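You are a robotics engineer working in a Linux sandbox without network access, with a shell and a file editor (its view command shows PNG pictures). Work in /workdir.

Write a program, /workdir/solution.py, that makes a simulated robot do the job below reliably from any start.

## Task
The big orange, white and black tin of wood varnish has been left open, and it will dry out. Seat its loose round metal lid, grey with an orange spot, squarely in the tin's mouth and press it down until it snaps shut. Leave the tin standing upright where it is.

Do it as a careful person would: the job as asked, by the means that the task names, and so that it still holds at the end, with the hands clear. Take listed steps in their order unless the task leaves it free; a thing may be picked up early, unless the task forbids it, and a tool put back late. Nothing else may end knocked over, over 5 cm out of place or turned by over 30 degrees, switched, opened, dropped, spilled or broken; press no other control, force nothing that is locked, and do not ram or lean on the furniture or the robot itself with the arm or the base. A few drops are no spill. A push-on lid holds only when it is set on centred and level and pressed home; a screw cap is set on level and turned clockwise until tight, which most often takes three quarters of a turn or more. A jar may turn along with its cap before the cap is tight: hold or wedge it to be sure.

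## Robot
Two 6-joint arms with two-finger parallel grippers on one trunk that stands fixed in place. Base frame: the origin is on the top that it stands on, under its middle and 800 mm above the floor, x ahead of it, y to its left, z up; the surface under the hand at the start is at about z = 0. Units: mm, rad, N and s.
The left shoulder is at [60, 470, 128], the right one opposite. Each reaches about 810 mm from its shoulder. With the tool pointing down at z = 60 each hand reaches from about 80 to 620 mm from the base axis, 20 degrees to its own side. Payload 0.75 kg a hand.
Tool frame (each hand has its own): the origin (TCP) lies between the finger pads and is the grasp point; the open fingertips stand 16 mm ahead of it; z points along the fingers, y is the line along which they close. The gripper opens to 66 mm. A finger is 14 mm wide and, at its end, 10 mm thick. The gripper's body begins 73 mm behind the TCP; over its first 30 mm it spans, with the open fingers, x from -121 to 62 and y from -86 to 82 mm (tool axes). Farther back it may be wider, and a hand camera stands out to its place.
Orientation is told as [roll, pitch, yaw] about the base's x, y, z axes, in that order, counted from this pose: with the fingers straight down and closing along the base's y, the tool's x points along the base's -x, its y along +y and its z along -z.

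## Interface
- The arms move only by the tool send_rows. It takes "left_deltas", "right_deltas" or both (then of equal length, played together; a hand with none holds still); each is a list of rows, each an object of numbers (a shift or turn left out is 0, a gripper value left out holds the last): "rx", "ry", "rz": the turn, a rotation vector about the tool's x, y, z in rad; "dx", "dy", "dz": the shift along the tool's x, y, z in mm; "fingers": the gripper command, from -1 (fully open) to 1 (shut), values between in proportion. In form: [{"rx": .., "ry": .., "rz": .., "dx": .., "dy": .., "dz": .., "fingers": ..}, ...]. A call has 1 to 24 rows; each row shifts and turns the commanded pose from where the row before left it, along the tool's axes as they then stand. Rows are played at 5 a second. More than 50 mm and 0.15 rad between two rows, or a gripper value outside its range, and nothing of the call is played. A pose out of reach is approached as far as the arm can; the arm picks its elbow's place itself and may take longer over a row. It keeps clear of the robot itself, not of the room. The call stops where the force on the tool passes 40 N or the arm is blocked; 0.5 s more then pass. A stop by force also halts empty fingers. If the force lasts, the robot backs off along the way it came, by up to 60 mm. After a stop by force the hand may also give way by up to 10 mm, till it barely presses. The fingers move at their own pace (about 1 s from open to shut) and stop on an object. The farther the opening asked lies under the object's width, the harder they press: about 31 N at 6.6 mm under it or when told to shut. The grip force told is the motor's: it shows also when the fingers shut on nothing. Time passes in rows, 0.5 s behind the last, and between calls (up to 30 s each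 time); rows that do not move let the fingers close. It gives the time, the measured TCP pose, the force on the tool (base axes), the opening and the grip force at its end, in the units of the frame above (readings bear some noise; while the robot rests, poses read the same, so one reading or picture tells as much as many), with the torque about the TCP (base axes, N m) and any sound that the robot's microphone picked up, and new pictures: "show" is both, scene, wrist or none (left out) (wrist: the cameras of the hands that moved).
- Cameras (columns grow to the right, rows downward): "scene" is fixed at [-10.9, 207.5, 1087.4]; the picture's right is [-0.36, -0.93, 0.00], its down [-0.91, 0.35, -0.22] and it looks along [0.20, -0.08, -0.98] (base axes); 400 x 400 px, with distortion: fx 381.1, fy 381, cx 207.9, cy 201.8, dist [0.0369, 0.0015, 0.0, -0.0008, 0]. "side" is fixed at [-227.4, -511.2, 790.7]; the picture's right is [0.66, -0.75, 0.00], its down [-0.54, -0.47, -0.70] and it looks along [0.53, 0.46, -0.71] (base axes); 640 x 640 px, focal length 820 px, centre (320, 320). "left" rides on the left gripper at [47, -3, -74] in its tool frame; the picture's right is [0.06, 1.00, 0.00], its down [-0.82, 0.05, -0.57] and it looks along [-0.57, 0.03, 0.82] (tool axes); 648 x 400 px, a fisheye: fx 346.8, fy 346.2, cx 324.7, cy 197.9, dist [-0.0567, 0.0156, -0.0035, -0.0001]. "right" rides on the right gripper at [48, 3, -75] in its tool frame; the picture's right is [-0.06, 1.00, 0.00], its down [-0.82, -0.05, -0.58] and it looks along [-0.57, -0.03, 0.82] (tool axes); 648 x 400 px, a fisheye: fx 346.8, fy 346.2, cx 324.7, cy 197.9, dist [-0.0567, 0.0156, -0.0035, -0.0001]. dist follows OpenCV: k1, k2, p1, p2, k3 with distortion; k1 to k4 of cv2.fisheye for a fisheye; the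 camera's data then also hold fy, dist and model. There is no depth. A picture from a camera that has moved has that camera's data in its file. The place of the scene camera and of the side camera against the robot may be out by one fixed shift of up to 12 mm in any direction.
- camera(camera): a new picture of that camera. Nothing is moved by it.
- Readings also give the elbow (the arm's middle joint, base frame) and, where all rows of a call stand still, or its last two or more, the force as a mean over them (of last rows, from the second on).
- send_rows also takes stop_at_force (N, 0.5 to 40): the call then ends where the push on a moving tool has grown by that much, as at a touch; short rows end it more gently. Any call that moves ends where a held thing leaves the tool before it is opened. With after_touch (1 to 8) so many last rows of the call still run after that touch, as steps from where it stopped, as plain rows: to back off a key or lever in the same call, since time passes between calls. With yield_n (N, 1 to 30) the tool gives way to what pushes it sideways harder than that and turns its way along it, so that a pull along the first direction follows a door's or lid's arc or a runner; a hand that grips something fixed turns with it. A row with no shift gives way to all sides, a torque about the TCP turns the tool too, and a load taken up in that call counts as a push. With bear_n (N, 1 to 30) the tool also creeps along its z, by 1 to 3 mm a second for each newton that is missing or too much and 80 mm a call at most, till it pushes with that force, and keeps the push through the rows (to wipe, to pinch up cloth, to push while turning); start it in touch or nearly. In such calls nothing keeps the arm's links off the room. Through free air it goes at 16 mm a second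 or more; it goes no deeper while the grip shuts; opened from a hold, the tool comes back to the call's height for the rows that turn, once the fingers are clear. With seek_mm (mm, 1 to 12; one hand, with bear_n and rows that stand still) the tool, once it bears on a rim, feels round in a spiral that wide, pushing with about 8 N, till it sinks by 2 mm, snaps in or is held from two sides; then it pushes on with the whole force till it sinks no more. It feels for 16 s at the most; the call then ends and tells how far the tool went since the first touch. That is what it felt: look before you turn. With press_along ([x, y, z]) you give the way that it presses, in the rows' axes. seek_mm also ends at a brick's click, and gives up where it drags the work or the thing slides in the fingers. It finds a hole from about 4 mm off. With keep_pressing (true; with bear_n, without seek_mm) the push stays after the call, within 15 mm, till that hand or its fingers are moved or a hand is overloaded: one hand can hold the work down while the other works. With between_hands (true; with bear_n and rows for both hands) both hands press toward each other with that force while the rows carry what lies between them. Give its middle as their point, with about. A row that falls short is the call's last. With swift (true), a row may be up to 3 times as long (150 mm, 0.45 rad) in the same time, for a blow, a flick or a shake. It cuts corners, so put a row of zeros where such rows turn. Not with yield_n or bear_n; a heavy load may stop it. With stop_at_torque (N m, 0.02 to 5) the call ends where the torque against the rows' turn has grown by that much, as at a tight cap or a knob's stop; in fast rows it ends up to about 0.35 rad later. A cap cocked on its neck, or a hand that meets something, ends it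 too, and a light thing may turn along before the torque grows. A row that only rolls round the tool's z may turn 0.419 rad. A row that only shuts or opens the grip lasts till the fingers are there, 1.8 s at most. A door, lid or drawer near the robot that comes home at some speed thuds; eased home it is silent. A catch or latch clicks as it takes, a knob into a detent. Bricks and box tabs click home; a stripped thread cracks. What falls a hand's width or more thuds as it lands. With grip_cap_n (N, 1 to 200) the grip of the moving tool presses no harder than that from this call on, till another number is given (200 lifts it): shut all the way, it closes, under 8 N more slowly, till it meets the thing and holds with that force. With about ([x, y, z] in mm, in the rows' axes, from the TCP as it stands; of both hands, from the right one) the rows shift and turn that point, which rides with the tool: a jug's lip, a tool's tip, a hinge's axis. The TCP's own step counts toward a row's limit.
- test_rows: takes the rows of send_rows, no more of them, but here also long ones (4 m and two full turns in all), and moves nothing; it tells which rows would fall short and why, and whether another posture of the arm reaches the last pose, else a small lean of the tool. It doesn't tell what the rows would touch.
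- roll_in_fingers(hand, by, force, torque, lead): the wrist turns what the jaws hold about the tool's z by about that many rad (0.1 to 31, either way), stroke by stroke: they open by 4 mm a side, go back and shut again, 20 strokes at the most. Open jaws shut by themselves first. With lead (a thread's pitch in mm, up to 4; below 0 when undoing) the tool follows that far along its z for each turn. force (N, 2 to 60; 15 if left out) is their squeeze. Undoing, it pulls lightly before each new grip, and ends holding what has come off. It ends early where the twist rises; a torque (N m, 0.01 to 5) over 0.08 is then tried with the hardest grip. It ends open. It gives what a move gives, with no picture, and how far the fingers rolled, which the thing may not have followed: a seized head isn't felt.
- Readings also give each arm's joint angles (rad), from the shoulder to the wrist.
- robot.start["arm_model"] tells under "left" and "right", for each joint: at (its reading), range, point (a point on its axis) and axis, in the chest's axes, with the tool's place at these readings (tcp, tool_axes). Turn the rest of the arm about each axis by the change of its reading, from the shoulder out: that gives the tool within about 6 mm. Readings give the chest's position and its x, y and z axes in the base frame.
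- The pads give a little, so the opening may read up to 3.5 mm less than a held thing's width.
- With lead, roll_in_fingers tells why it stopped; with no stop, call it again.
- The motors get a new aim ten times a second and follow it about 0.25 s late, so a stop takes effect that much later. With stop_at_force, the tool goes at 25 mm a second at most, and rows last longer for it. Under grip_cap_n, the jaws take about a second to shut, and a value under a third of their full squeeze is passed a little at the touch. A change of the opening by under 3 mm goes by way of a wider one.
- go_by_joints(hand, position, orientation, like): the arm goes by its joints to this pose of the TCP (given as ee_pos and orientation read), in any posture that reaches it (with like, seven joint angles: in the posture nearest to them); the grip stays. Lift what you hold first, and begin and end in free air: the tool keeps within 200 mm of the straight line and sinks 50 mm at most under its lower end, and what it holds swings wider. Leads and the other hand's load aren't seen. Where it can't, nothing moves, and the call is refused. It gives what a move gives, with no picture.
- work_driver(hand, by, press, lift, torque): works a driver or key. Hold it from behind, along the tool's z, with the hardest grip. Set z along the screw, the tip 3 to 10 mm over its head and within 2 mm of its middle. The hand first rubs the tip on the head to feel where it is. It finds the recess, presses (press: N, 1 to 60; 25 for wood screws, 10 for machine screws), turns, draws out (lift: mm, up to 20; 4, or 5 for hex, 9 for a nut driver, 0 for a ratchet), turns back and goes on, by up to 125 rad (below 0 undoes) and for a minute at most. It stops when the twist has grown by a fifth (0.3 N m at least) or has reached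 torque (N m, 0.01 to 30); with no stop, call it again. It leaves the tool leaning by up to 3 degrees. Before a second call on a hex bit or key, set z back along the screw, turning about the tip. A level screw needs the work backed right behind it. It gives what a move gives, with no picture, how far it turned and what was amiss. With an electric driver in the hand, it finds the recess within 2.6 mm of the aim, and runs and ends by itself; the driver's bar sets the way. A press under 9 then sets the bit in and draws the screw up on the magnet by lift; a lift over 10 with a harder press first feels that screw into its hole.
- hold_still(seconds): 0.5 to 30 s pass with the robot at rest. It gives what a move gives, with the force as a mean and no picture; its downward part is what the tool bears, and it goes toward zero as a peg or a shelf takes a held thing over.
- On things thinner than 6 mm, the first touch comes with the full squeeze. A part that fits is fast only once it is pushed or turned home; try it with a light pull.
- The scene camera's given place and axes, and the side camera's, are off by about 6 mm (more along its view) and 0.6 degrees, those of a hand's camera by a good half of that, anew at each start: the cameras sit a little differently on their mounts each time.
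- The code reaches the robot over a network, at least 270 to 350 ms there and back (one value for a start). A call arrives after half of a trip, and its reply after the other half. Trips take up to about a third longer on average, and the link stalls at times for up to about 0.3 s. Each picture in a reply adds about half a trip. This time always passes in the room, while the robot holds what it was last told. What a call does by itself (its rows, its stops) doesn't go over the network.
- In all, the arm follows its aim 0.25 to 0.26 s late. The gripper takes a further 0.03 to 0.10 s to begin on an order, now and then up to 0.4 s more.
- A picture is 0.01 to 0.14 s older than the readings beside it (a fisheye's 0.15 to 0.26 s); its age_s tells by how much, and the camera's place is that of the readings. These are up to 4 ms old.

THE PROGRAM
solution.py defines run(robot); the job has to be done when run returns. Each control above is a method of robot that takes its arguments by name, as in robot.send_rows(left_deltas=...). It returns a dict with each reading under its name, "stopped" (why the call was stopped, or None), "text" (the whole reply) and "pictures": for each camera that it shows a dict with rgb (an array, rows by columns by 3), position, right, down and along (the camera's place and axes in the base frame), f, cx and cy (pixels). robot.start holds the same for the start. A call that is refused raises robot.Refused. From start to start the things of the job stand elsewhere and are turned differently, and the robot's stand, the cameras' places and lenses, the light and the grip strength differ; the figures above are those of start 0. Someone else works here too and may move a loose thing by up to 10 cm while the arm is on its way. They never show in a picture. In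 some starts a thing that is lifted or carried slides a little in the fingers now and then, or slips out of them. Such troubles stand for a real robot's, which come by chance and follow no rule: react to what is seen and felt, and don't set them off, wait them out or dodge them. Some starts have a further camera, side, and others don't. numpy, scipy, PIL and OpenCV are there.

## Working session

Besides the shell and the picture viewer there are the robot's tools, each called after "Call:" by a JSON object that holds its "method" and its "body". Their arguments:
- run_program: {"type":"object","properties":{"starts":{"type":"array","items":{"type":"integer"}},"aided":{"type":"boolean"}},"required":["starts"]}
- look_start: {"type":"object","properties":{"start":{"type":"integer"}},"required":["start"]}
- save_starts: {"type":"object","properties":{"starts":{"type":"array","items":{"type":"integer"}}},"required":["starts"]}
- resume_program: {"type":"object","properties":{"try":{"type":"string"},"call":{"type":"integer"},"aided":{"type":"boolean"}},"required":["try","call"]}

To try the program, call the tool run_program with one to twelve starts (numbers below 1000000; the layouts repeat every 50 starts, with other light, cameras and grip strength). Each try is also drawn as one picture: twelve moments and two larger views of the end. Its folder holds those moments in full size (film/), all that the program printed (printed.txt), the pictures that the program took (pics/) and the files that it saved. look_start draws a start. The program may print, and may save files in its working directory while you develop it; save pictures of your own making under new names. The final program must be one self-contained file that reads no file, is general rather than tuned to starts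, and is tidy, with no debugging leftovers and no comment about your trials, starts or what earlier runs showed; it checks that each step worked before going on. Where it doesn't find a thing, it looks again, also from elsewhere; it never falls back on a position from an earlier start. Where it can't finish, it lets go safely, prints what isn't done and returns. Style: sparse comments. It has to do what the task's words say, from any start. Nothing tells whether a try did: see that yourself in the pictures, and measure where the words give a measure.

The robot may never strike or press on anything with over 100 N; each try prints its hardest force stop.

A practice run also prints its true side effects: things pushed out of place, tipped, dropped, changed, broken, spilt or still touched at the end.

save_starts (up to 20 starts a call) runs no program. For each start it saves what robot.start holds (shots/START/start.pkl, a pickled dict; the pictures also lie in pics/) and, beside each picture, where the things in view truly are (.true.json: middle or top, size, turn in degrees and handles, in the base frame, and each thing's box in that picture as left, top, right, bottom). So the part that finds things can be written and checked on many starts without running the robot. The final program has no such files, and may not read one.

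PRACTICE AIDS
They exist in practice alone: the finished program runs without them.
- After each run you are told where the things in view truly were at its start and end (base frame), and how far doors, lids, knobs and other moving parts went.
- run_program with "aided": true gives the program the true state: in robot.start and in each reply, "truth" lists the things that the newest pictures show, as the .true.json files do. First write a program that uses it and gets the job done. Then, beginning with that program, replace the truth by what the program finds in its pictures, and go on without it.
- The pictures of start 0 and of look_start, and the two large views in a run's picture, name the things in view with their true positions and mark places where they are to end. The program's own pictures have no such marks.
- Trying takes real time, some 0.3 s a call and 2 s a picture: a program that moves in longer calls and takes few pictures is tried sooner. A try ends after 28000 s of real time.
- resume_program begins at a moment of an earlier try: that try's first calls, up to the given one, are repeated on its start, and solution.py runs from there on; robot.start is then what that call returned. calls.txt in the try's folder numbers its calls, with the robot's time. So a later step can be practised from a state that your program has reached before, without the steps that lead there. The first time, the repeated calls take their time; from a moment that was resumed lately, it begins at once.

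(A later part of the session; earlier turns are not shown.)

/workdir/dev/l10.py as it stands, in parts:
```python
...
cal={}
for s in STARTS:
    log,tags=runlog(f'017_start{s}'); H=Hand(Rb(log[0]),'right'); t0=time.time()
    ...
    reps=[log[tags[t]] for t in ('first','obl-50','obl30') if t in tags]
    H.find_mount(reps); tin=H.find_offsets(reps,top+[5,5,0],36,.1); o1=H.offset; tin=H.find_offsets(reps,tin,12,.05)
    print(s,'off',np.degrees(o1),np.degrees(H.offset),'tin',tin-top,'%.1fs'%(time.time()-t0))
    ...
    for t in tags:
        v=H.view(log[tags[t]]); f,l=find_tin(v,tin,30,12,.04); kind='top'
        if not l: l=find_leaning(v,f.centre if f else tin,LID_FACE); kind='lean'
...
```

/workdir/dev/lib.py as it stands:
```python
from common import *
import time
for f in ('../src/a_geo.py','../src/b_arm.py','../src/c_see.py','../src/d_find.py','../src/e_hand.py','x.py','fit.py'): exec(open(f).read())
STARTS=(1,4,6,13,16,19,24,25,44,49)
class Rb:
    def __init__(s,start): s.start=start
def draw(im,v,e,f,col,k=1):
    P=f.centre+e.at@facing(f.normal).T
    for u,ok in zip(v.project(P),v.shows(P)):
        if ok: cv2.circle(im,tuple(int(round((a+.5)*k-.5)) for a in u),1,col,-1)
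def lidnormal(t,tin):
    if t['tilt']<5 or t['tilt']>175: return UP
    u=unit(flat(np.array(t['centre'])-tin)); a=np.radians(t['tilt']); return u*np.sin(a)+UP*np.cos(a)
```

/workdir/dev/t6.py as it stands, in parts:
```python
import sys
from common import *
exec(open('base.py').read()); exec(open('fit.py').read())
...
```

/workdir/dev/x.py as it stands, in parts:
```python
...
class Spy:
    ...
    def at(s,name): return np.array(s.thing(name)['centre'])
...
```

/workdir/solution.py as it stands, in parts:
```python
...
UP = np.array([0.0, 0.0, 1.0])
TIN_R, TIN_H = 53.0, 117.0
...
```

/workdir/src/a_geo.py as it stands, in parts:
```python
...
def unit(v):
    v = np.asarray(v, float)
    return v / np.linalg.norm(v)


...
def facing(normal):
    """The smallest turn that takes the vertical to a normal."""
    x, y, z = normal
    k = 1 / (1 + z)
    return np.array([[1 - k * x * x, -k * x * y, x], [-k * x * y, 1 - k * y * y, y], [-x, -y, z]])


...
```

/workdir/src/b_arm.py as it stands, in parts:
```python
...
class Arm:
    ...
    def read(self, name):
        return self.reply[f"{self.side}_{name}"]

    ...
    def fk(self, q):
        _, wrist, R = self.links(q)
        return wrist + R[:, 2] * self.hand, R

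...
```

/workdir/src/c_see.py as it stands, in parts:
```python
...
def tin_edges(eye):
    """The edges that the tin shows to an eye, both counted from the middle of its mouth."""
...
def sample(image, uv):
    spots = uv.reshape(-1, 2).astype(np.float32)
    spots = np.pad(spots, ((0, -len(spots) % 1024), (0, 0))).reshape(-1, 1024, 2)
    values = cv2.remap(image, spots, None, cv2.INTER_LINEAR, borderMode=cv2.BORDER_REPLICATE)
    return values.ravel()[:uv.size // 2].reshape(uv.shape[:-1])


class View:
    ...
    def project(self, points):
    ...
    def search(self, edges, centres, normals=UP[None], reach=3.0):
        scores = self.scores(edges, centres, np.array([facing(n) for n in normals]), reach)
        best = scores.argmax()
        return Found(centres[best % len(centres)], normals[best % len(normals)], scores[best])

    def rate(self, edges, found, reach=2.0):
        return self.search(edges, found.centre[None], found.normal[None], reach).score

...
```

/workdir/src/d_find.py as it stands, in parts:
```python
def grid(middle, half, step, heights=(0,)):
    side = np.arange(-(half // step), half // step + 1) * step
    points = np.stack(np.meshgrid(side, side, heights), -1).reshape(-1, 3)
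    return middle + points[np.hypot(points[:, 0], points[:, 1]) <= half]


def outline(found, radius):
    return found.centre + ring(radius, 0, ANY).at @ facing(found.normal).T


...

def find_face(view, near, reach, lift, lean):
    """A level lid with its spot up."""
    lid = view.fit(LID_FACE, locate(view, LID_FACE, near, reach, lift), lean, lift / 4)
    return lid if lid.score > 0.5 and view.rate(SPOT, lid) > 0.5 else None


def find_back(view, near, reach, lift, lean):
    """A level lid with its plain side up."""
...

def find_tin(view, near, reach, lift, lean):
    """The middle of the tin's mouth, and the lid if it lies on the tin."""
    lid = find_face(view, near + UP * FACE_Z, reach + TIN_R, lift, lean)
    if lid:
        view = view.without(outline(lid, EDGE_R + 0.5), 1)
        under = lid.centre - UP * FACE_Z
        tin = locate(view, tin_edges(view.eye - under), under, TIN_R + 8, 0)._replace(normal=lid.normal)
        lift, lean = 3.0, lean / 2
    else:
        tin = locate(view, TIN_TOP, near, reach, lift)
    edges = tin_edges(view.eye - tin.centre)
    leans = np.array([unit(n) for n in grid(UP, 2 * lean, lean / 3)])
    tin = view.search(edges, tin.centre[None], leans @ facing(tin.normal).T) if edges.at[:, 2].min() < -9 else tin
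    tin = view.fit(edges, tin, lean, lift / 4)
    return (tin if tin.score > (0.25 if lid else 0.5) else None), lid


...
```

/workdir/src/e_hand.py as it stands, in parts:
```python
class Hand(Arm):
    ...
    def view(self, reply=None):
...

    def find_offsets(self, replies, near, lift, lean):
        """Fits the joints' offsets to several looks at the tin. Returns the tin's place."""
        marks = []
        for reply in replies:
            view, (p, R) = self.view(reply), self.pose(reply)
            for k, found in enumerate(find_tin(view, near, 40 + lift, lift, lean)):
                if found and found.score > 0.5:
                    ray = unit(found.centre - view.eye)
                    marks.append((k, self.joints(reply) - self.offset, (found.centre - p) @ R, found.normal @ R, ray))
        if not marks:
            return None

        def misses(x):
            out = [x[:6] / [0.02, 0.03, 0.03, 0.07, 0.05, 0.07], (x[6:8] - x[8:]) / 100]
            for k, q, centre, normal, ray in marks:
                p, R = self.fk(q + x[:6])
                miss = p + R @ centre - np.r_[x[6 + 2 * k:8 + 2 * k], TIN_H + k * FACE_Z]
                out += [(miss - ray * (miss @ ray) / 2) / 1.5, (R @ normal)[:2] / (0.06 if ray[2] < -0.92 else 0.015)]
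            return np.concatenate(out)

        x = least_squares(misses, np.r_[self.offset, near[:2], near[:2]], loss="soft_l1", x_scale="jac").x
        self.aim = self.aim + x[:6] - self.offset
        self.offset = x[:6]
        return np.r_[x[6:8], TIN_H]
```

```bash
cd /workdir; python3 - <<'E'
s=open('src/e_hand.py').read()
a=s.index('        def misses(x):'); b=s.index('        self.aim = self.aim + x[:6]')
s=s[:a]+'''        def misses(x):
            out = []
            for k, q, centre, normal, ray in marks:
                p, R = self.fk(q + x[:6])
                miss = p + R @ centre - np.r_[x[6 + 2 * k:8 + 2 * k], TIN_H + k * FACE_Z]
                out += [(miss - ray * (miss @ ray) / 2) / 2, (R @ normal)[:2] / (0.06 if ray[2] < -0.92 else 0.02)]
            out = np.concatenate(out)
            likely = [0.02, 0.02, 0.02, 0.06, 0.04, 0.06]
            return np.r_[out / (1 + out ** 2 / 2) ** 0.25, x[:6] / likely, (x[6:8] - x[8:]) / 100]

        x = least_squares(misses, np.r_[self.offset, near[:2], near[:2]], x_scale="jac").x
'''+s[b:]
s=s.replace("def find_offsets(self, replies, near, lift, lean):","def find_offsets(self, replies, near, covered, lift, lean):")
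s=s.replace("find_tin(view, near, 40 + lift, lift, lean)","find_tin(view, near, 30 + lift, lift, lean, covered)")
open('src/e_hand.py','w').write(s)
s=open('src/d_find.py').read()
s=s.replace('''def find_tin(view, near, reach, lift, lean):
    """The middle of the tin's mouth, and the lid if it lies on the tin."""
    lid = find_face(view, near + UP * FACE_Z, reach + TIN_R, lift, lean)
''','''def find_tin(view, near, reach, lift, lean, covered=True):
    """The middle of the tin's mouth, and the lid if it lies on the tin."""
    lid = find_face(view, near + UP * FACE_Z, reach + TIN_R, lift, lean) if covered else None
''')
s=s.replace('''    edges = tin_edges(view.eye - tin.centre)
    leans = np.array([unit(n) for n in grid(UP, 2 * lean, lean / 3)])
    tin = view.search(edges, tin.centre[None], leans @ facing(tin.normal).T) if edges.at[:, 2].min() < -9 else tin
    tin = view.fit(edges, tin, lean, lift / 4)
''','''        tin = view.fit(TIN_TOP, tin, lean, lift / 2)
    edges = tin_edges(view.eye - tin.centre)
    tin = view.fit(edges, tin, lean, lift / 4)
''')
s=s.replace('''    return lid if lid.score > 0.5 and view.rate(SPOT, lid) > 0.5 else None


def find_back''','''    return lid if lid.score > 0.5 and has_spot(view, lid) else None


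def find_back''')
s=s.replace("return lid if lid.score > 0.5 and view.rate(SPOT, lid) > 0.5 else None","return lid if lid.score > 0.5 and has_spot(view, lid) else None")
s=s.replace('''def find_face(''','''def has_spot(view, lid):
    spot, face = (sample(view.warm, view.project(outline(lid, radius))) for radius in (9, 30))
    return view.rate(SPOT, lid) > 0.55 and np.percentile(spot, 30) > np.percentile(face, 75) + 0.5


def find_face(''')
open('src/d_find.py','w').write(s)
s=open('dev/l10.py').read()
s=s.replace("tin=H.find_offsets(reps,top+[5,5,0],36,.1); o1=H.offset; tin=H.find_offsets(reps,tin,12,.05)","cov=lc[2]>100; tin=H.find_offsets(reps,top+[5,5,0],cov,36,.1); o1=H.offset; tin=H.find_offsets(reps,tin,cov,24,.05)")
s=s.replace("find_tin(v,tin,30,12,.04)","find_tin(v,tin,30,12,.04,cov or t in('first','over'))").replace("for s in STARTS","import sys\nfor s in [int(a) for a in sys.argv[1:]] or STARTS")
open('dev/l10.py','w').write(s)
E
cd dev; time python3 l10.py 1 13 19 25 49 6
```

```text
1 off [ 0.  -0.3 -0.4 -0.2  2.4  0.2] [-0.  -0.3 -0.5 -0.9  2.6  1.2] tin [-5.3 -4.1  0. ] 1.6s
   first   tin 0.82 [-1.8 -0.5 -0.5] [ 2.3 -0.9]
   over    tin 0.83 [2.3 0.3 1.2] [-0.1 -1.8]
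   obl-50  tin 0.70 [-0.4  1.  -3.6] [-0.6 -0.4]
   obl30   tin 0.85 [2.4 1.4 1.6] [ 0.1 -0.6] | lean 0.77 rel [-2.3 -0.2 -0.1] tilt 67.2/67
   close   tin 0.89 [2.2 2.2 0.2] [ 0.4 -1.1]
   lay     tin 0.75 [-1.1  4.4 -3. ] [ 0.1 -0.1]
13 off [ 0.  -0.7  0.5 -2.9 -1.1 -6.2] [-0.  -0.  -0.2 -5.2 -0.6 -0.7] tin [ 9.9 -2.3  0. ] 1.2s
   first   tin 0.89 [-3.4  0.2  3. ] [ 2.9 -1.1]
   over    tin 0.87 [-3.5 -1.5  0.9] [0.1 0.7]
   obl-50  tin 0.66 [ 2.5 -0.5  4.2] [ 1.  -1.5] | lean 0.82 rel [-6.7  0.3 -2. ] tilt 77.9/76
   obl30   tin 0.84 [ 0.5 -0.7  0.8] [ 1.1 -0.8]
   close   tin 0.89 [ 3.5 -9.8 -3.7] [ 1.5 -1.2]
   lay     tin 0.62 [-1.1  5.  -1.3] [ 1.5 -0.9] | lean 0.89 rel [ 3.1 -7.8  6. ] tilt 75.6/76
19 off [-0.   0.1 -0.9 -2.9 -0.3  4.2] [-0.   0.1 -0.9 -2.9 -0.3  4.1] tin [ 7.4 -4.7  0. ] 1.1s
   first   tin 0.86 [-1.1 -2.2 -0.3] [ 0.2 -0.1] | face 0.96 rel [ 0.1  0.7 -2. ] tilt 0.5/0
   over    tin 0.86 [ 0.3 -2.2 -2.1] [ 1.1 -0.4] | face 0.96 rel [-0.6  0.4  1.4] tilt 0.4/0
   obl-50  tin 0.73 [-0.7  2.7  2.5] [ 0.5 -2.6]
   obl30   tin 0.84 [2.1 1.3 0.8] [ 0.7 -0.5] | face 0.93 rel [-3.2  0.3 -6.6] tilt 0.7/0
   close   no tin | face 0.93 rel [ 1.5 -3.5  0.6] tilt 1.6/0
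   lay     tin 0.83 [-2.   5.5  0.1] [-0.6 -2.7]
25 off [-0.  -0.3 -0.5  2.7 -0.6 -5.4] [-0.  -0.3 -0.5  2.7 -0.6 -5.2] tin [-0.8  2.7  0. ] 1.1s
   first   tin 0.83 [-0.3  0.1  1.2] [1.4 0.5]
   over    tin 0.86 [0.2 1.3 1.7] [0.7 1.2]
   obl-50  tin 0.67 [-0.5  0.5 -2. ] [0.5 0.3]
   obl30   tin 0.76 [1.4 0.7 2. ] [0.1 0.1] | lean 0.72 rel [-0.9 -1.8  0.4] tilt 82.2/82
   close   tin 0.78 [1.2 3.  0.2] [0.  0.4]
   lay     tin 0.72 [ 0.8  3.5 -2.2] [0.6 0.7] | lean 0.89 rel [ 1.  -2.5  5.3] tilt 83.0/82
49 off [ 0.5  0.5 -0.1  9.7 -2.  -6.6] [-0.  -0.4 -0.   6.7  1.2 -2.5] tin [-18.3   9.7   0. ] 1.8s
   first   tin 0.78 [-0.5  0.2 -0.6] [ 0.5 -0.2] | top 0.87 rel [-1.2  1.6  0.8] tilt 0.5/0
   over    tin 0.79 [-1.9  0.9 -0.1] [0.5 0.1] | top 0.84 rel [-1.1  1.3  1.1] tilt 0.6/0
   obl-50  tin 0.73 [-3.   1.4 -5. ] [ 0.5 -1.5] | top 0.59 rel [-1.1  4.4  1.3] tilt 0.9/0
   close   no tin
   lay     no tin
6 off [ 0.  -0.3 -0.1  1.6 -0.8 -1.8] [ 0.  -0.4 -0.3  1.  -0.7 -0.7] tin [ 4.1 -6.   0. ] 1.8s
   first   tin 0.78 [-1.  -0.3 -0.8] [-0.6  1.9] | top 0.78 rel [ 0.7 -0.   0.5] tilt 1.6/0
   over    tin 0.83 [0.7 2.5 2.1] [0.5 0.5] | top 0.83 rel [-0.1  0.8  1.3] tilt 0.6/0
   obl-50  tin 0.79 [ 0.9  0.7 -1.2] [-0.7  0.2] | top 0.73 rel [-1.3  2.6  1.2] tilt 0.2/0
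   close   tin 0.72 [ 1.8  0.9 -0.6] [-0.1 -0.7] | top 0.76 rel [-2.6  2.6  1.7] tilt 0.5/0
   lay     no tin
real	0m32.640s
user	0m30.018s
sys	0m5.096s
```

```bash
cd /workdir; ls src dev; wc -l src/* dev/*.py
```

```text
dev:
base.py
cal.pkl
common.py
e1.py
e10.py
e11.py
e12.py
e13.py
e2.py
e3.py
e4.py
e5.py
e6.py
e7.py
e8.py
e9.py
fit.py
fits.pkl
kin.py
l1.py
l10.py
l2.py
l3.py
l4.py
l5.py
l6.py
l7.py
l8.py
l9.py
lib.py
mk.sh
plan0.py
s1.py
scene0.png
scene1.png
sh.py
side0.png
side1.png
survey.py
t1.py
t2.py
t3.py
t4.py
t5.py
t6.py
v.png
x.py

src:
a_geo.py
b_arm.py
c_see.py
d_find.py
e_hand.py
   71 src/a_geo.py
  169 src/b_arm.py
  152 src/c_see.py
   85 src/d_find.py
   63 src/e_hand.py
   92 dev/base.py
   50 dev/common.py
   13 dev/e1.py
   13 dev/e10.py
   48 dev/e11.py
   47 dev/e12.py
   37 dev/e13.py
   30 dev/e2.py
   23 dev/e3.py
    9 dev/e4.py
   25 dev/e5.py
   22 dev/e6.py
   31 dev/e7.py
   40 dev/e8.py
   43 dev/e9.py
   84 dev/fit.py
   17 dev/kin.py
    7 dev/l1.py
   20 dev/l10.py
   15 dev/l2.py
   13 dev/l3.py
    7 dev/l4.py
   18 dev/l5.py
   40 dev/l6.py
   30 dev/l7.py
   23 dev/l8.py
    9 dev/l9.py
   13 dev/lib.py
   23 dev/plan0.py
   10 dev/s1.py
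   10 dev/sh.py
    8 dev/survey.py
   17 dev/t1.py
   15 dev/t2.py
   41 dev/t3.py
   19 dev/t4.py
   30 dev/t5.py
   20 dev/t6.py
   42 dev/x.py
 1594 total
```

```bash
cd /workdir; cat src/a_geo.py src/b_arm.py
```

```text
import copy
from collections import namedtuple

import cv2
import numpy as np
from scipy.optimize import least_squares
from scipy.spatial.transform import Rotation

UP = np.array([0.0, 0.0, 1.0])
TIN_R, TIN_H = 53.0, 117.0
LID_R, LID_T = 52.0, 4.0
SPOT_R, EDGE_R, FACE_Z = 16.1, 49.6, 3.0
MOUTH_R, RIM_R, BODY_R, FOOT_R = 45.7, 53.2, 51.9, 52.0
BAND_Z = -3.8
TIP_X, TIP_Z, TIP_T = 3.5, 17.0, 8.3
MAX_OPEN = 66.0
POST_R = 55.0


class Setback(Exception):
    """A step did not go as planned; the job goes on from a fresh look."""


def unit(v):
    v = np.asarray(v, float)
    return v / np.linalg.norm(v)


def flat(v):
    return np.array([v[0], v[1], 0.0])


def heading(angle):
    return np.array([np.cos(angle), np.sin(angle), 0.0])


def bearing(v):
    return np.arctan2(v[1], v[0])


def apart(a, b):
    return float(np.hypot(a[0] - b[0], a[1] - b[1]))


def turn(vector):
    return Rotation.from_rotvec(vector).as_matrix()


def turn_of(R):
    return Rotation.from_matrix(R).as_rotvec()


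def frame(z, x):
    z = unit(z)
    x = unit(np.asarray(x, float) - z * np.dot(x, z))
    return np.column_stack([x, np.cross(z, x), z])


def facing(normal):
    """The smallest turn that takes the vertical to a normal."""
    x, y, z = normal
    k = 1 / (1 + z)
    return np.array([[1 - k * x * x, -k * x * y, x], [-k * x * y, 1 - k * y * y, y], [-x, -y, z]])


def tipped(direction, degrees):
    """Straight down, swung toward a level direction."""
    a = np.radians(degrees)
    return direction * np.sin(a) - UP * np.cos(a)


def block(xs, ys, zs):
    axes = [np.linspace(a, b, int((b - a) / 25) + 2) for a, b in (xs, ys, zs)]
    return np.stack(np.meshgrid(*axes), -1).reshape(-1, 3)


HAND_BODY = np.vstack([
    block((-38, 38), (-86, 86), (-100, -73)),
    block((35, 62), (-14, 14), (-90, -62)),
    block((-121, -40), (-25, 25), (-140, -85)),
    block((-35, 35), (-35, 35), (-260, -100)),
])


def hand_points(width):
    fingers = [(x, side * y, TIP_Z - d)
               for d in (0, 8, 16, 28, 42, 57, 75) for side in (-1, 1)
               for x in (-2 - 0.17 * d, TIP_X, 9 + 0.33 * d)
               for y in (width / 2, width / 2 + TIP_T + 0.47 * min(d, 57))]
    return np.vstack([fingers, HAND_BODY])


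class Arm:
    """One arm: its kinematics, and moves that allow for the lag of its joints."""

    PLAY = np.array([3.5, 17.5, 9.0, 4.0, 5.0, 4.5]) / 1000
    LOW = np.array([-2.9, -1.55, -1.2, -2.98, 0.15, -2.98])
    HIGH = np.array([2.9, 1.35, 1.25, 2.98, 2.16, 2.98])
    FLANGE = np.array([[0.0, 0, 1], [0, 1, 0], [-1, 0, 0]])

    def __init__(self, robot, side):
        self.robot, self.side, self.reply = robot, side, robot.start
        model = robot.start["arm_model"][side]
        joints = np.array(model["point"])
        self.shoulder = joints[1] + robot.start["chest position"]
        self.upper = np.linalg.norm(joints[3] - joints[1])
        self.fore = np.linalg.norm(joints[5] - joints[3])
        self.hand = np.linalg.norm(model["tcp"] - joints[5])
        self.offset = np.zeros(6)  # the true joint angles less those read
        self.bias = np.zeros(6)
        self.width = MAX_OPEN
        self.heard = ""
        self.anchor()

    def anchor(self):
        self.sent = self.told(self.reply)
        self.aim = self.joints()
        self.slack = np.zeros(6)

    def read(self, name):
        return self.reply[f"{self.side}_{name}"]

    def told(self, reply):
        R = Rotation.from_euler("xyz", reply[f"{self.side}_orientation"]).as_matrix()
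        return np.array(reply[f"{self.side}_ee_pos"], float), R @ np.diag([-1.0, 1, -1])

    def joints(self, reply=None):
        return self.ik(*self.told(reply or self.reply)) + self.offset

    def pose(self, reply=None):
        return self.fk(self.joints(reply))

    def goal(self):
        return self.fk(self.aim)

    def links(self, q):
        swing = turn([0, 0, q[0]])
        elbow = self.shoulder + swing @ turn([0, q[1], 0])[:, 2] * self.upper
        fore = swing @ turn([0, q[1] + q[2], 0])
        R = fore @ Rotation.from_euler("XYX", q[3:]).as_matrix() @ self.FLANGE
        return elbow, elbow + fore[:, 0] * self.fore, R

    def fk(self, q):
        _, wrist, R = self.links(q)
        return wrist + R[:, 2] * self.hand, R

    def ik(self, p, R):
        a, b = self.upper, self.fore
        w = p - R[:, 2] * self.hand - self.shoulder
        d = np.clip(np.linalg.norm(w), 20, a + b - 0.01)
        q0 = bearing(w)
        q1 = np.arctan2(np.hypot(w[0], w[1]), w[2]) - np.arccos((a * a + d * d - b * b) / (2 * a * d))
        q2 = np.arcsin((a * a + b * b - d * d) / (2 * a * b))
        G = (turn([0, 0, q0]) @ turn([0, q1 + q2, 0])).T @ R @ self.FLANGE.T
        bend = np.arccos(np.clip(G[0, 0], -1, 1))
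        return np.array([q0, q1, q2, np.arctan2(G[1, 0], -G[2, 0]), bend, np.arctan2(G[0, 1], G[0, 2])])

    def margin(self, q):
        both = np.array([q, q - self.offset])
        return min((both - self.LOW).min(), (self.HIGH - both).min())

    def rows_to(self, p, R):
        q = self.ik(p, R)
        self.slack = np.clip(self.slack + (q - self.aim) / 0.0005, -1, 1)
        self.aim = q
        p, R = self.fk(q - self.offset + self.PLAY * self.slack + self.bias)
        p0, R0 = self.sent
        spin = turn_of(R0.T @ R)
        n = int(max(np.linalg.norm(p - p0) / 49, np.linalg.norm(spin) / 0.148)) + 1
        self.sent = p, R
        rows = []
        for k in range(n):
            step = np.r_[(R0 @ turn(spin * k / n)).T @ (p - p0) / n, spin / n]
            rows.append(dict(zip(("dx", "dy", "dz", "rx", "ry", "rz"), map(float, step))))
        return rows

    def follow(self, poses, width=None, wait=0, touching=False, show=None, **options):
        """Plays poses, one a row. Returns False if the call was stopped."""
        rows = [row for p, R in poses for row in self.rows_to(p, R)]
        rows += [{"dx": 0.0} for _ in range(wait)]
        if width is not None:
            self.width = width
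            rows[0]["fingers"] = float(1 - 2 * width / MAX_OPEN)
        while rows:
            part, rows = rows[:24], rows[24:]
            if show and not rows:
                options["show"] = show
            self.reply = self.robot.send_rows(**{f"{self.side}_deltas": part}, **options)
            self.heard += str(self.reply.get("heard") or "")
            if self.reply["stopped"]:
                self.anchor()
                return False
        if poses and not touching:
            self.bias = np.clip(self.bias + 0.7 * (self.aim - self.joints()), -0.03, 0.03)
        return True

    def line(self, p, R=None, step=30.0, start=None):
        p0, R0 = start or self.goal()
        spin = turn_of(R0.T @ (R0 if R is None else R))
        n = int(max(np.linalg.norm(p - p0) / step, np.linalg.norm(spin) / min(0.12, step / 100))) + 1
        return [(p0 + (p - p0) * k / n, R0 @ turn(spin * k / n)) for k in range(1, n + 1)]

    def sweep(self, p, R, step=30.0, start=None):
        """A straight way for the TCP, with the tool turning the way the joints allow."""
        p0, R0 = start or self.goal()
        q0, q1 = self.ik(p0, R0), self.ik(p, R)
        n = int(max(np.linalg.norm(p - p0) / step, np.linalg.norm(q1 - q0) * 250 / step)) + 1
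        return [(p0 + (p - p0) * s, self.fk(q0 + (q1 - q0) * s)[1]) for s in np.linspace(0, 1, n + 1)]

    def move(self, p, R=None, step=30.0, **options):
        return self.follow(self.line(np.asarray(p, float), R, step), **options)

    def shift(self, by, step=30.0, **options):
        return self.move(self.goal()[0] + by, None, step, **options)

    def grip(self, width, **options):
        rows = int(abs(width - self.read("opening")) / 13) + 3
        return self.follow([], width=width, wait=rows, **options)

    def lag(self):
        return self.goal()[0] - self.pose()[0]

    def give(self):
        """How far the tool stays behind its goal for each newton that it presses down with."""
        elbow, wrist, _ = self.links(self.aim)
        p = self.goal()[0]
        levers = [apart(p, joint) for joint in (self.shoulder, elbow, wrist)]
        return float(np.square(levers) @ (1 / np.array([265e3, 227e3, 37e3])))

    def touch_down(self, reach):
        """Sinks in short steps until the tool rests on something, and makes that its goal."""
        before, enough = self.lag()[2], np.clip(3.5 * self.give(), 1.2, 2.6)
        for _ in range(int(reach / (0.8 * enough))):
            self.shift(-UP * 0.8 * enough, touching=True)
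            if self.reply["stopped"] or before - self.lag()[2] > enough:
                self.aim = self.ik(self.pose()[0], self.goal()[1])
                return True
        return False
```

```bash
cd /workdir; cat src/c_see.py src/d_find.py src/e_hand.py
```

```text
WARM, DARK, ANY = range(3)  # an edge's inner side is more orange, is darker, or just differs
Edges = namedtuple("Edges", "at along across kind")
Found = namedtuple("Found", "centre normal score")


def ring(radius, height, kind, angles=np.arange(48) * np.pi / 24, rise=0.0):
    out = np.stack([np.cos(angles), np.sin(angles), 0 * angles], 1)
    across = out * np.cos(rise) + UP * np.sin(rise)
    return Edges(out * radius + UP * height, np.cross(UP, out), across, np.full(len(out), kind))


def joined(parts):
    return Edges(*(np.concatenate(field) for field in zip(*parts)))


def tin_edges(eye):
    """The edges that the tin shows to an eye, both counted from the middle of its mouth."""
    toward, away = bearing(eye), np.hypot(eye[0], eye[1])
    half = np.arccos(min(1, TIN_R / away))
    parts = [ring(MOUTH_R, 0, WARM), ring(RIM_R, 0, ANY, toward + np.linspace(half, 2 * np.pi - half, 32))]
    if away - TIN_R > 0.2 * eye[2]:
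        near = toward + np.linspace(-half, half, 24) * 0.85
        parts += [ring(BODY_R, BAND_Z, WARM, near, np.pi / 2), ring(FOOT_R, 1 - TIN_H, ANY, near[::2], -np.pi / 4)]
        for height in np.linspace(-12, 12 - TIN_H, 8):
            sides = ring(BODY_R, height, ANY, toward + np.array([-half, half]))
            parts.append(sides._replace(along=np.array([UP, UP])))
    return joined(parts)


def finger_edges(width):
    parts, s = [], np.linspace(0.2, 0.8, 8)[:, None]
    for side in (-1, 1):
        corners = np.array([[10.0, 4.2, 11.8], [8.7, 0, TIP_Z], [-1.6, 0, TIP_Z], [-2.9, 0, 5.0]])
        corners = (corners + [0, width / 2, 0]) * [1, side, 1]
        outward = np.array([[0, 1.0, 1], [0, -1, 0], [0, -1, 0]]) * [1, side, 1]
        for a, b, out in zip(corners, corners[1:], outward):
            parts.append(Edges(a + (b - a) * s, unit(b - a) + 0 * s, unit(out) + 0 * s, np.full(len(s), DARK)))
    return joined(parts)


SPOT = ring(SPOT_R, 0, WARM)
LID_FACE = joined([ring(EDGE_R, 0, ANY), SPOT])
LID_BACK = ring(EDGE_R, 0, DARK)
TIN_TOP = joined([ring(MOUTH_R, 0, WARM), ring(RIM_R, 0, ANY)])


def sample(image, uv):
    spots = uv.reshape(-1, 2).astype(np.float32)
    spots = np.pad(spots, ((0, -len(spots) % 1024), (0, 0))).reshape(-1, 1024, 2)
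    values = cv2.remap(image, spots, None, cv2.INTER_LINEAR, borderMode=cv2.BORDER_REPLICATE)
    return values.ravel()[:uv.size // 2].reshape(uv.shape[:-1])


class View:
    """A picture with its camera, and the parts of it that nothing covers."""

    def __init__(self, picture, shift=0.0, spin=np.eye(3)):
        self.eye = spin @ picture["position"] + shift
        self.axes = spin @ np.array([picture["right"], picture["down"], picture["along"]]).T
        self.focal = np.array([picture["f"], picture.get("fy", picture["f"])])
        self.middle = np.array([picture["cx"], picture["cy"]])
        self.dist = np.array(picture.get("dist", [0] * 5), float)
        self.fisheye = picture.get("model") == "fisheye"
        rgb = cv2.GaussianBlur(picture["rgb"].astype(np.float32), (0, 0), 0.7)
        self.light = np.log(rgb.mean(2) + 15) / 0.25
        self.warm = (rgb[..., 0] - rgb[..., 2]) / 30
        self.open = np.pad(np.ones_like(self.warm)[2:-2, 2:-2], 2)

    def project(self, points):
        x, y, z = np.moveaxis((points - self.eye) @ self.axes, -1, 0)
        k = self.dist
        if self.fisheye:
            r = np.hypot(x, y) + 1e-9
            t = np.minimum(np.arctan2(r, z), 1.4)
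            gain = t * np.polyval([k[3], k[2], k[1], k[0], 1], t * t) / r
            u, v = x * gain, y * gain
        else:
            x, y = x / z, y / z
            r = x * x + y * y
            gain = np.polyval([k[4], k[1], k[0], 1], r)
            u = x * gain + 2 * k[2] * x * y + k[3] * (r + 2 * x * x)
            v = y * gain + 2 * k[3] * x * y + k[2] * (r + 2 * y * y)
        return np.stack([u, v], -1) * self.focal + self.middle

    def shows(self, points):
        return sample(self.open, self.project(points)) > 0.5

    def without(self, points, margin=2):
        view = copy.copy(self)
        view.open = self.open.copy()
        hull = cv2.convexHull(self.project(points).round().astype(np.int32))
        cv2.fillConvexPoly(view.open, hull, 0)
        cv2.polylines(view.open, [hull], True, 0, 2 * margin)
        return view

    def contrast(self, kind, inner, outer):
        warm = sample(self.warm, inner) - sample(self.warm, outer)
        light = sample(self.light, outer) - sample(self.light, inner)
        return np.where(kind == WARM, warm, np.where(kind == DARK, light, np.abs(light)))

    def scores(self, edges, centres, axes, reach):
        """How well the edges show, from 0 to 1, at each of many poses."""
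        at = centres[:, None] + edges.at @ np.swapaxes(axes, -1, -2)
        across = reach * edges.across @ np.swapaxes(axes, -1, -2)
        inner, outer = self.project(at - across), self.project(at + across)
        seen = sample(self.open, (inner + outer) / 2) > 0.5
        votes = np.clip(self.contrast(edges.kind, inner, outer), -1, 1)
        votes = np.where(edges.kind == ANY, 1.5 * votes - 0.5, votes)
        return (votes * seen).sum(1) / np.maximum(seen.sum(1) + 4, 0.5 * len(edges.at))

    def search(self, edges, centres, normals=UP[None], reach=3.0):
        scores = self.scores(edges, centres, np.array([facing(n) for n in normals]), reach)
        best = scores.argmax()
        return Found(centres[best % len(centres)], normals[best % len(normals)], scores[best])

    def rate(self, edges, found, reach=2.0):
        return self.search(edges, found.centre[None], found.normal[None], reach).score

    def fit(self, edges, guess, lean=0.02, lift=20.0, reaches=(4, 3, 2, 1.5, 1.5)):
        """Refines a place and a normal; lean and lift tell how far off the normal and the height may be."""
        base, x = facing(guess.normal), np.r_[guess.centre, 0, 0]
        units = np.array([1, 1, 1, 0.01, 0.01])
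        prior = 1 / np.array([20, 20, lift, lean, lean])

        def pixels(x, offset=0.0):
            return self.project(x[:3] + (edges.at + offset) @ (base @ turn([x[3], x[4], 0])).T)

        for reach in reaches:
            uv = pixels(x)
            along = pixels(x, edges.along) - uv
            normal = along[:, ::-1] * [1, -1] / np.linalg.norm(along, axis=1, keepdims=True)
            normal *= np.sign(((pixels(x, edges.across) - uv) * normal).sum(1))[:, None]
            width = max(1.5, reach * self.focal[0] / np.linalg.norm(x[:3] - self.eye))
            steps = np.arange(-width, width, 0.25)
            line = uv[:, None] + normal[:, None] * steps[:, None]
            strength = self.contrast(edges.kind[:, None], line - normal[:, None], line + normal[:, None])
            best = (strength * np.exp(-0.5 * (steps / width) ** 2)).argmax(1)
            target = line[np.arange(len(uv)), best]
            trust = np.clip(strength[np.arange(len(uv)), best] * 2 - 0.3, 0, 1) * (sample(self.open, target) > 0.5)
            trust *= np.where(edges.kind == WARM, 4, 1)
            slopes = np.stack([((pixels(x + d) - uv) * normal).sum(1) for d in np.diag(units)], 1) / units
            step = np.zeros(5)
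            for _ in range(6):
                miss = steps[best] - slopes @ step
                weighted = slopes.T * trust / (1 + (miss / max(0.5, width / 4)) ** 2)
                step = np.linalg.solve(weighted @ slopes + np.diag(prior ** 2),
                                       weighted @ steps[best] - prior ** 2 * (x - np.r_[guess.centre, 0, 0]))
            x = x + step
        found = Found(x[:3], (base @ turn([x[3], x[4], 0]))[:, 2], 0.0)
        return found._replace(score=self.rate(edges, found))


def grid(middle, half, step, heights=(0,)):
    side = np.arange(-(half // step), half // step + 1) * step
    points = np.stack(np.meshgrid(side, side, heights), -1).reshape(-1, 3)
    return middle + points[np.hypot(points[:, 0], points[:, 1]) <= half]


def outline(found, radius):
    return found.centre + ring(radius, 0, ANY).at @ facing(found.normal).T


def tin_hull(top):
    return np.vstack([top + ring(RIM_R, height, ANY).at for height in (0, -TIN_H / 2, -TIN_H)])


def locate(view, edges, near, reach, lift):
    """The best place for a level thing within reach of a point, and within lift of its height."""
    places = grid(near, reach, 5, np.arange(-(lift // 12), lift // 12 + 1) * 12)
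    uv = view.project(places)
    inside = (np.abs(uv - view.middle) < view.middle + 20).all(1)
    places = places[inside & (np.hypot(places[:, 0], places[:, 1]) > POST_R + 20)]
    if not len(places):
        return Found(near, UP, 0.0)
    rough = view.search(edges, places, reach=4)
    return view.search(edges, grid(rough.centre, 6, 2, np.array([-1, -0.5, 0, 0.5, 1]) * min(lift, 8)), reach=2)


def has_spot(view, lid):
    spot, face = (sample(view.warm, view.project(outline(lid, radius))) for radius in (9, 30))
    return view.rate(SPOT, lid) > 0.55 and np.percentile(spot, 30) > np.percentile(face, 75) + 0.5


def find_face(view, near, reach, lift, lean):
    """A level lid with its spot up."""
    lid = view.fit(LID_FACE, locate(view, LID_FACE, near, reach, lift), lean, lift / 4)
    return lid if lid.score > 0.5 and has_spot(view, lid) else None


def find_back(view, near, reach, lift, lean):
    """A level lid with its plain side up."""
    lid = view.fit(LID_BACK, locate(view, LID_BACK, near, reach, lift), lean, lift / 4)
    face = view.project(grid(lid.centre, 36, 6))
    seen = sample(view.open, face) > 0.5
    if lid.score < 0.68 or seen.mean() < 0.7:
        return None
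    return lid if np.ptp(sample(view.warm, face)[seen]) < 1.5 else None


def find_tin(view, near, reach, lift, lean, covered=True):
    """The middle of the tin's mouth, and the lid if it lies on the tin."""
    lid = find_face(view, near + UP * FACE_Z, reach + TIN_R, lift, lean) if covered else None
    if lid:
        view = view.without(outline(lid, EDGE_R + 0.5), 1)
        under = lid.centre - UP * FACE_Z
        tin = locate(view, tin_edges(view.eye - under), under, TIN_R + 8, 0)._replace(normal=lid.normal)
        lift, lean = 3.0, lean / 2
    else:
        tin = locate(view, TIN_TOP, near, reach, lift)
        tin = view.fit(TIN_TOP, tin, lean, lift / 2)
    edges = tin_edges(view.eye - tin.centre)
    tin = view.fit(edges, tin, lean, lift / 4)
    return (tin if tin.score > (0.25 if lid else 0.5) else None), lid


def find_leaning(view, top, edges):
    around, tilt = (a.ravel() for a in np.meshgrid(np.radians(np.arange(0, 360, 3)), np.radians(np.arange(48, 91, 3))))
    out = np.stack([np.cos(around), np.sin(around), 0 * around], 1)
    normals = out * np.sin(tilt)[:, None] + UP * np.cos(tilt)[:, None]
    slopes = UP * np.sin(tilt)[:, None] - out * np.cos(tilt)[:, None]
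    centres = top - UP * TIN_H + out * (TIN_R + 2 * LID_R * np.cos(tilt))[:, None] + slopes * LID_R + normals * FACE_Z
    sight = view.eye - centres
    shown = (sight * normals).sum(1) > 0.3 * np.linalg.norm(sight, axis=1)
    shown &= (sight * out).sum(1) > 0
    if not shown.any():
        return None
    return refit_leaning(view, view.search(edges, centres[shown], normals[shown]), edges)


def refit_leaning(view, lid, edges):
    near = view.search(edges, grid(lid.centre, 8, 2, (-4, -2, 0, 2, 4)), lid.normal[None], 2)
    lid = view.fit(edges, near, 0.05, 2.0)
    if edges is LID_FACE:
        return lid if lid.score > 0.5 and has_spot(view, lid) else None
    return lid if lid.score > 0.75 else None


class Hand(Arm):
    """An arm with its camera, which picks its own poses and ways around the tin."""

    CAMERA = np.array([48.0, 3.0, -75.0])
    SIGHT = frame([-np.sin(0.28), 0, np.cos(0.28)], [1, 0, 0])

    def __init__(self, robot, side):
        super().__init__(robot, side)
        self.mount = np.zeros(3)

    def view(self, reply=None):
        reply = reply or self.reply
        (p0, R0), (p, R) = self.told(reply), self.pose(reply)
        view = View(reply["pictures"][self.side], p - R @ R0.T @ p0 + R @ self.mount, R @ R0.T)
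        half = reply[f"{self.side}_opening"] / 2
        finger = [(x, half + y, TIP_Z - d)
                  for d in (0, 45) for x in (-2 - 0.17 * d, 9 + 0.33 * d) for y in (0, 2 + 0.55 * d)]
        for part in (np.array(finger), block((-20, 18), (half, half + 70), (-60, -42))):
            for side in (-1, 1):
                view = view.without(p + part * [1, side, 1] @ R.T, 4)
        return view

    def find_mount(self, replies):
        """Where the camera truly sits, from where it sees the fingertips."""
        shifts = []
        for reply in replies:
            p, R = self.told(reply)
            view = View(reply["pictures"][self.side], -R.T @ p, R.T)
            edges = finger_edges(reply[f"{self.side}_opening"])
            rough = view.search(edges, grid(np.zeros(3), 11, 1, np.arange(-10.5, 11, 1.5)), reach=0.8)
            tips = view.fit(edges, rough, 1e-4, reaches=(1.2, 0.8, 0.6, 0.6))
            if tips.score > 0.75:
                shifts.append(-tips.centre)
        if shifts:
            self.mount = np.median(shifts, 0)

    def find_offsets(self, replies, near, covered, lift, lean):
        """Fits the joints' offsets to several looks at the tin. Returns the tin's place."""
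        marks = []
        for reply in replies:
            view, (p, R) = self.view(reply), self.pose(reply)
            for k, found in enumerate(find_tin(view, near, 30 + lift, lift, lean, covered)):
                if found and found.score > 0.5:
                    ray = unit(found.centre - view.eye)
                    marks.append((k, self.joints(reply) - self.offset, (found.centre - p) @ R, found.normal @ R, ray))
        if not marks:
            return None

        def misses(x):
            out = []
            for k, q, centre, normal, ray in marks:
                p, R = self.fk(q + x[:6])
                miss = p + R @ centre - np.r_[x[6 + 2 * k:8 + 2 * k], TIN_H + k * FACE_Z]
                out += [(miss - ray * (miss @ ray) / 2) / 2, (R @ normal)[:2] / (0.06 if ray[2] < -0.92 else 0.02)]
            out = np.concatenate(out)
            likely = [0.02, 0.02, 0.02, 0.06, 0.04, 0.06]
            return np.r_[out / (1 + out ** 2 / 2) ** 0.25, x[:6] / likely, (x[6:8] - x[8:]) / 100]

        x = least_squares(misses, np.r_[self.offset, near[:2], near[:2]], x_scale="jac").x
        self.aim = self.aim + x[:6] - self.offset
        self.offset = x[:6]
        return np.r_[x[6:8], TIN_H]
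```

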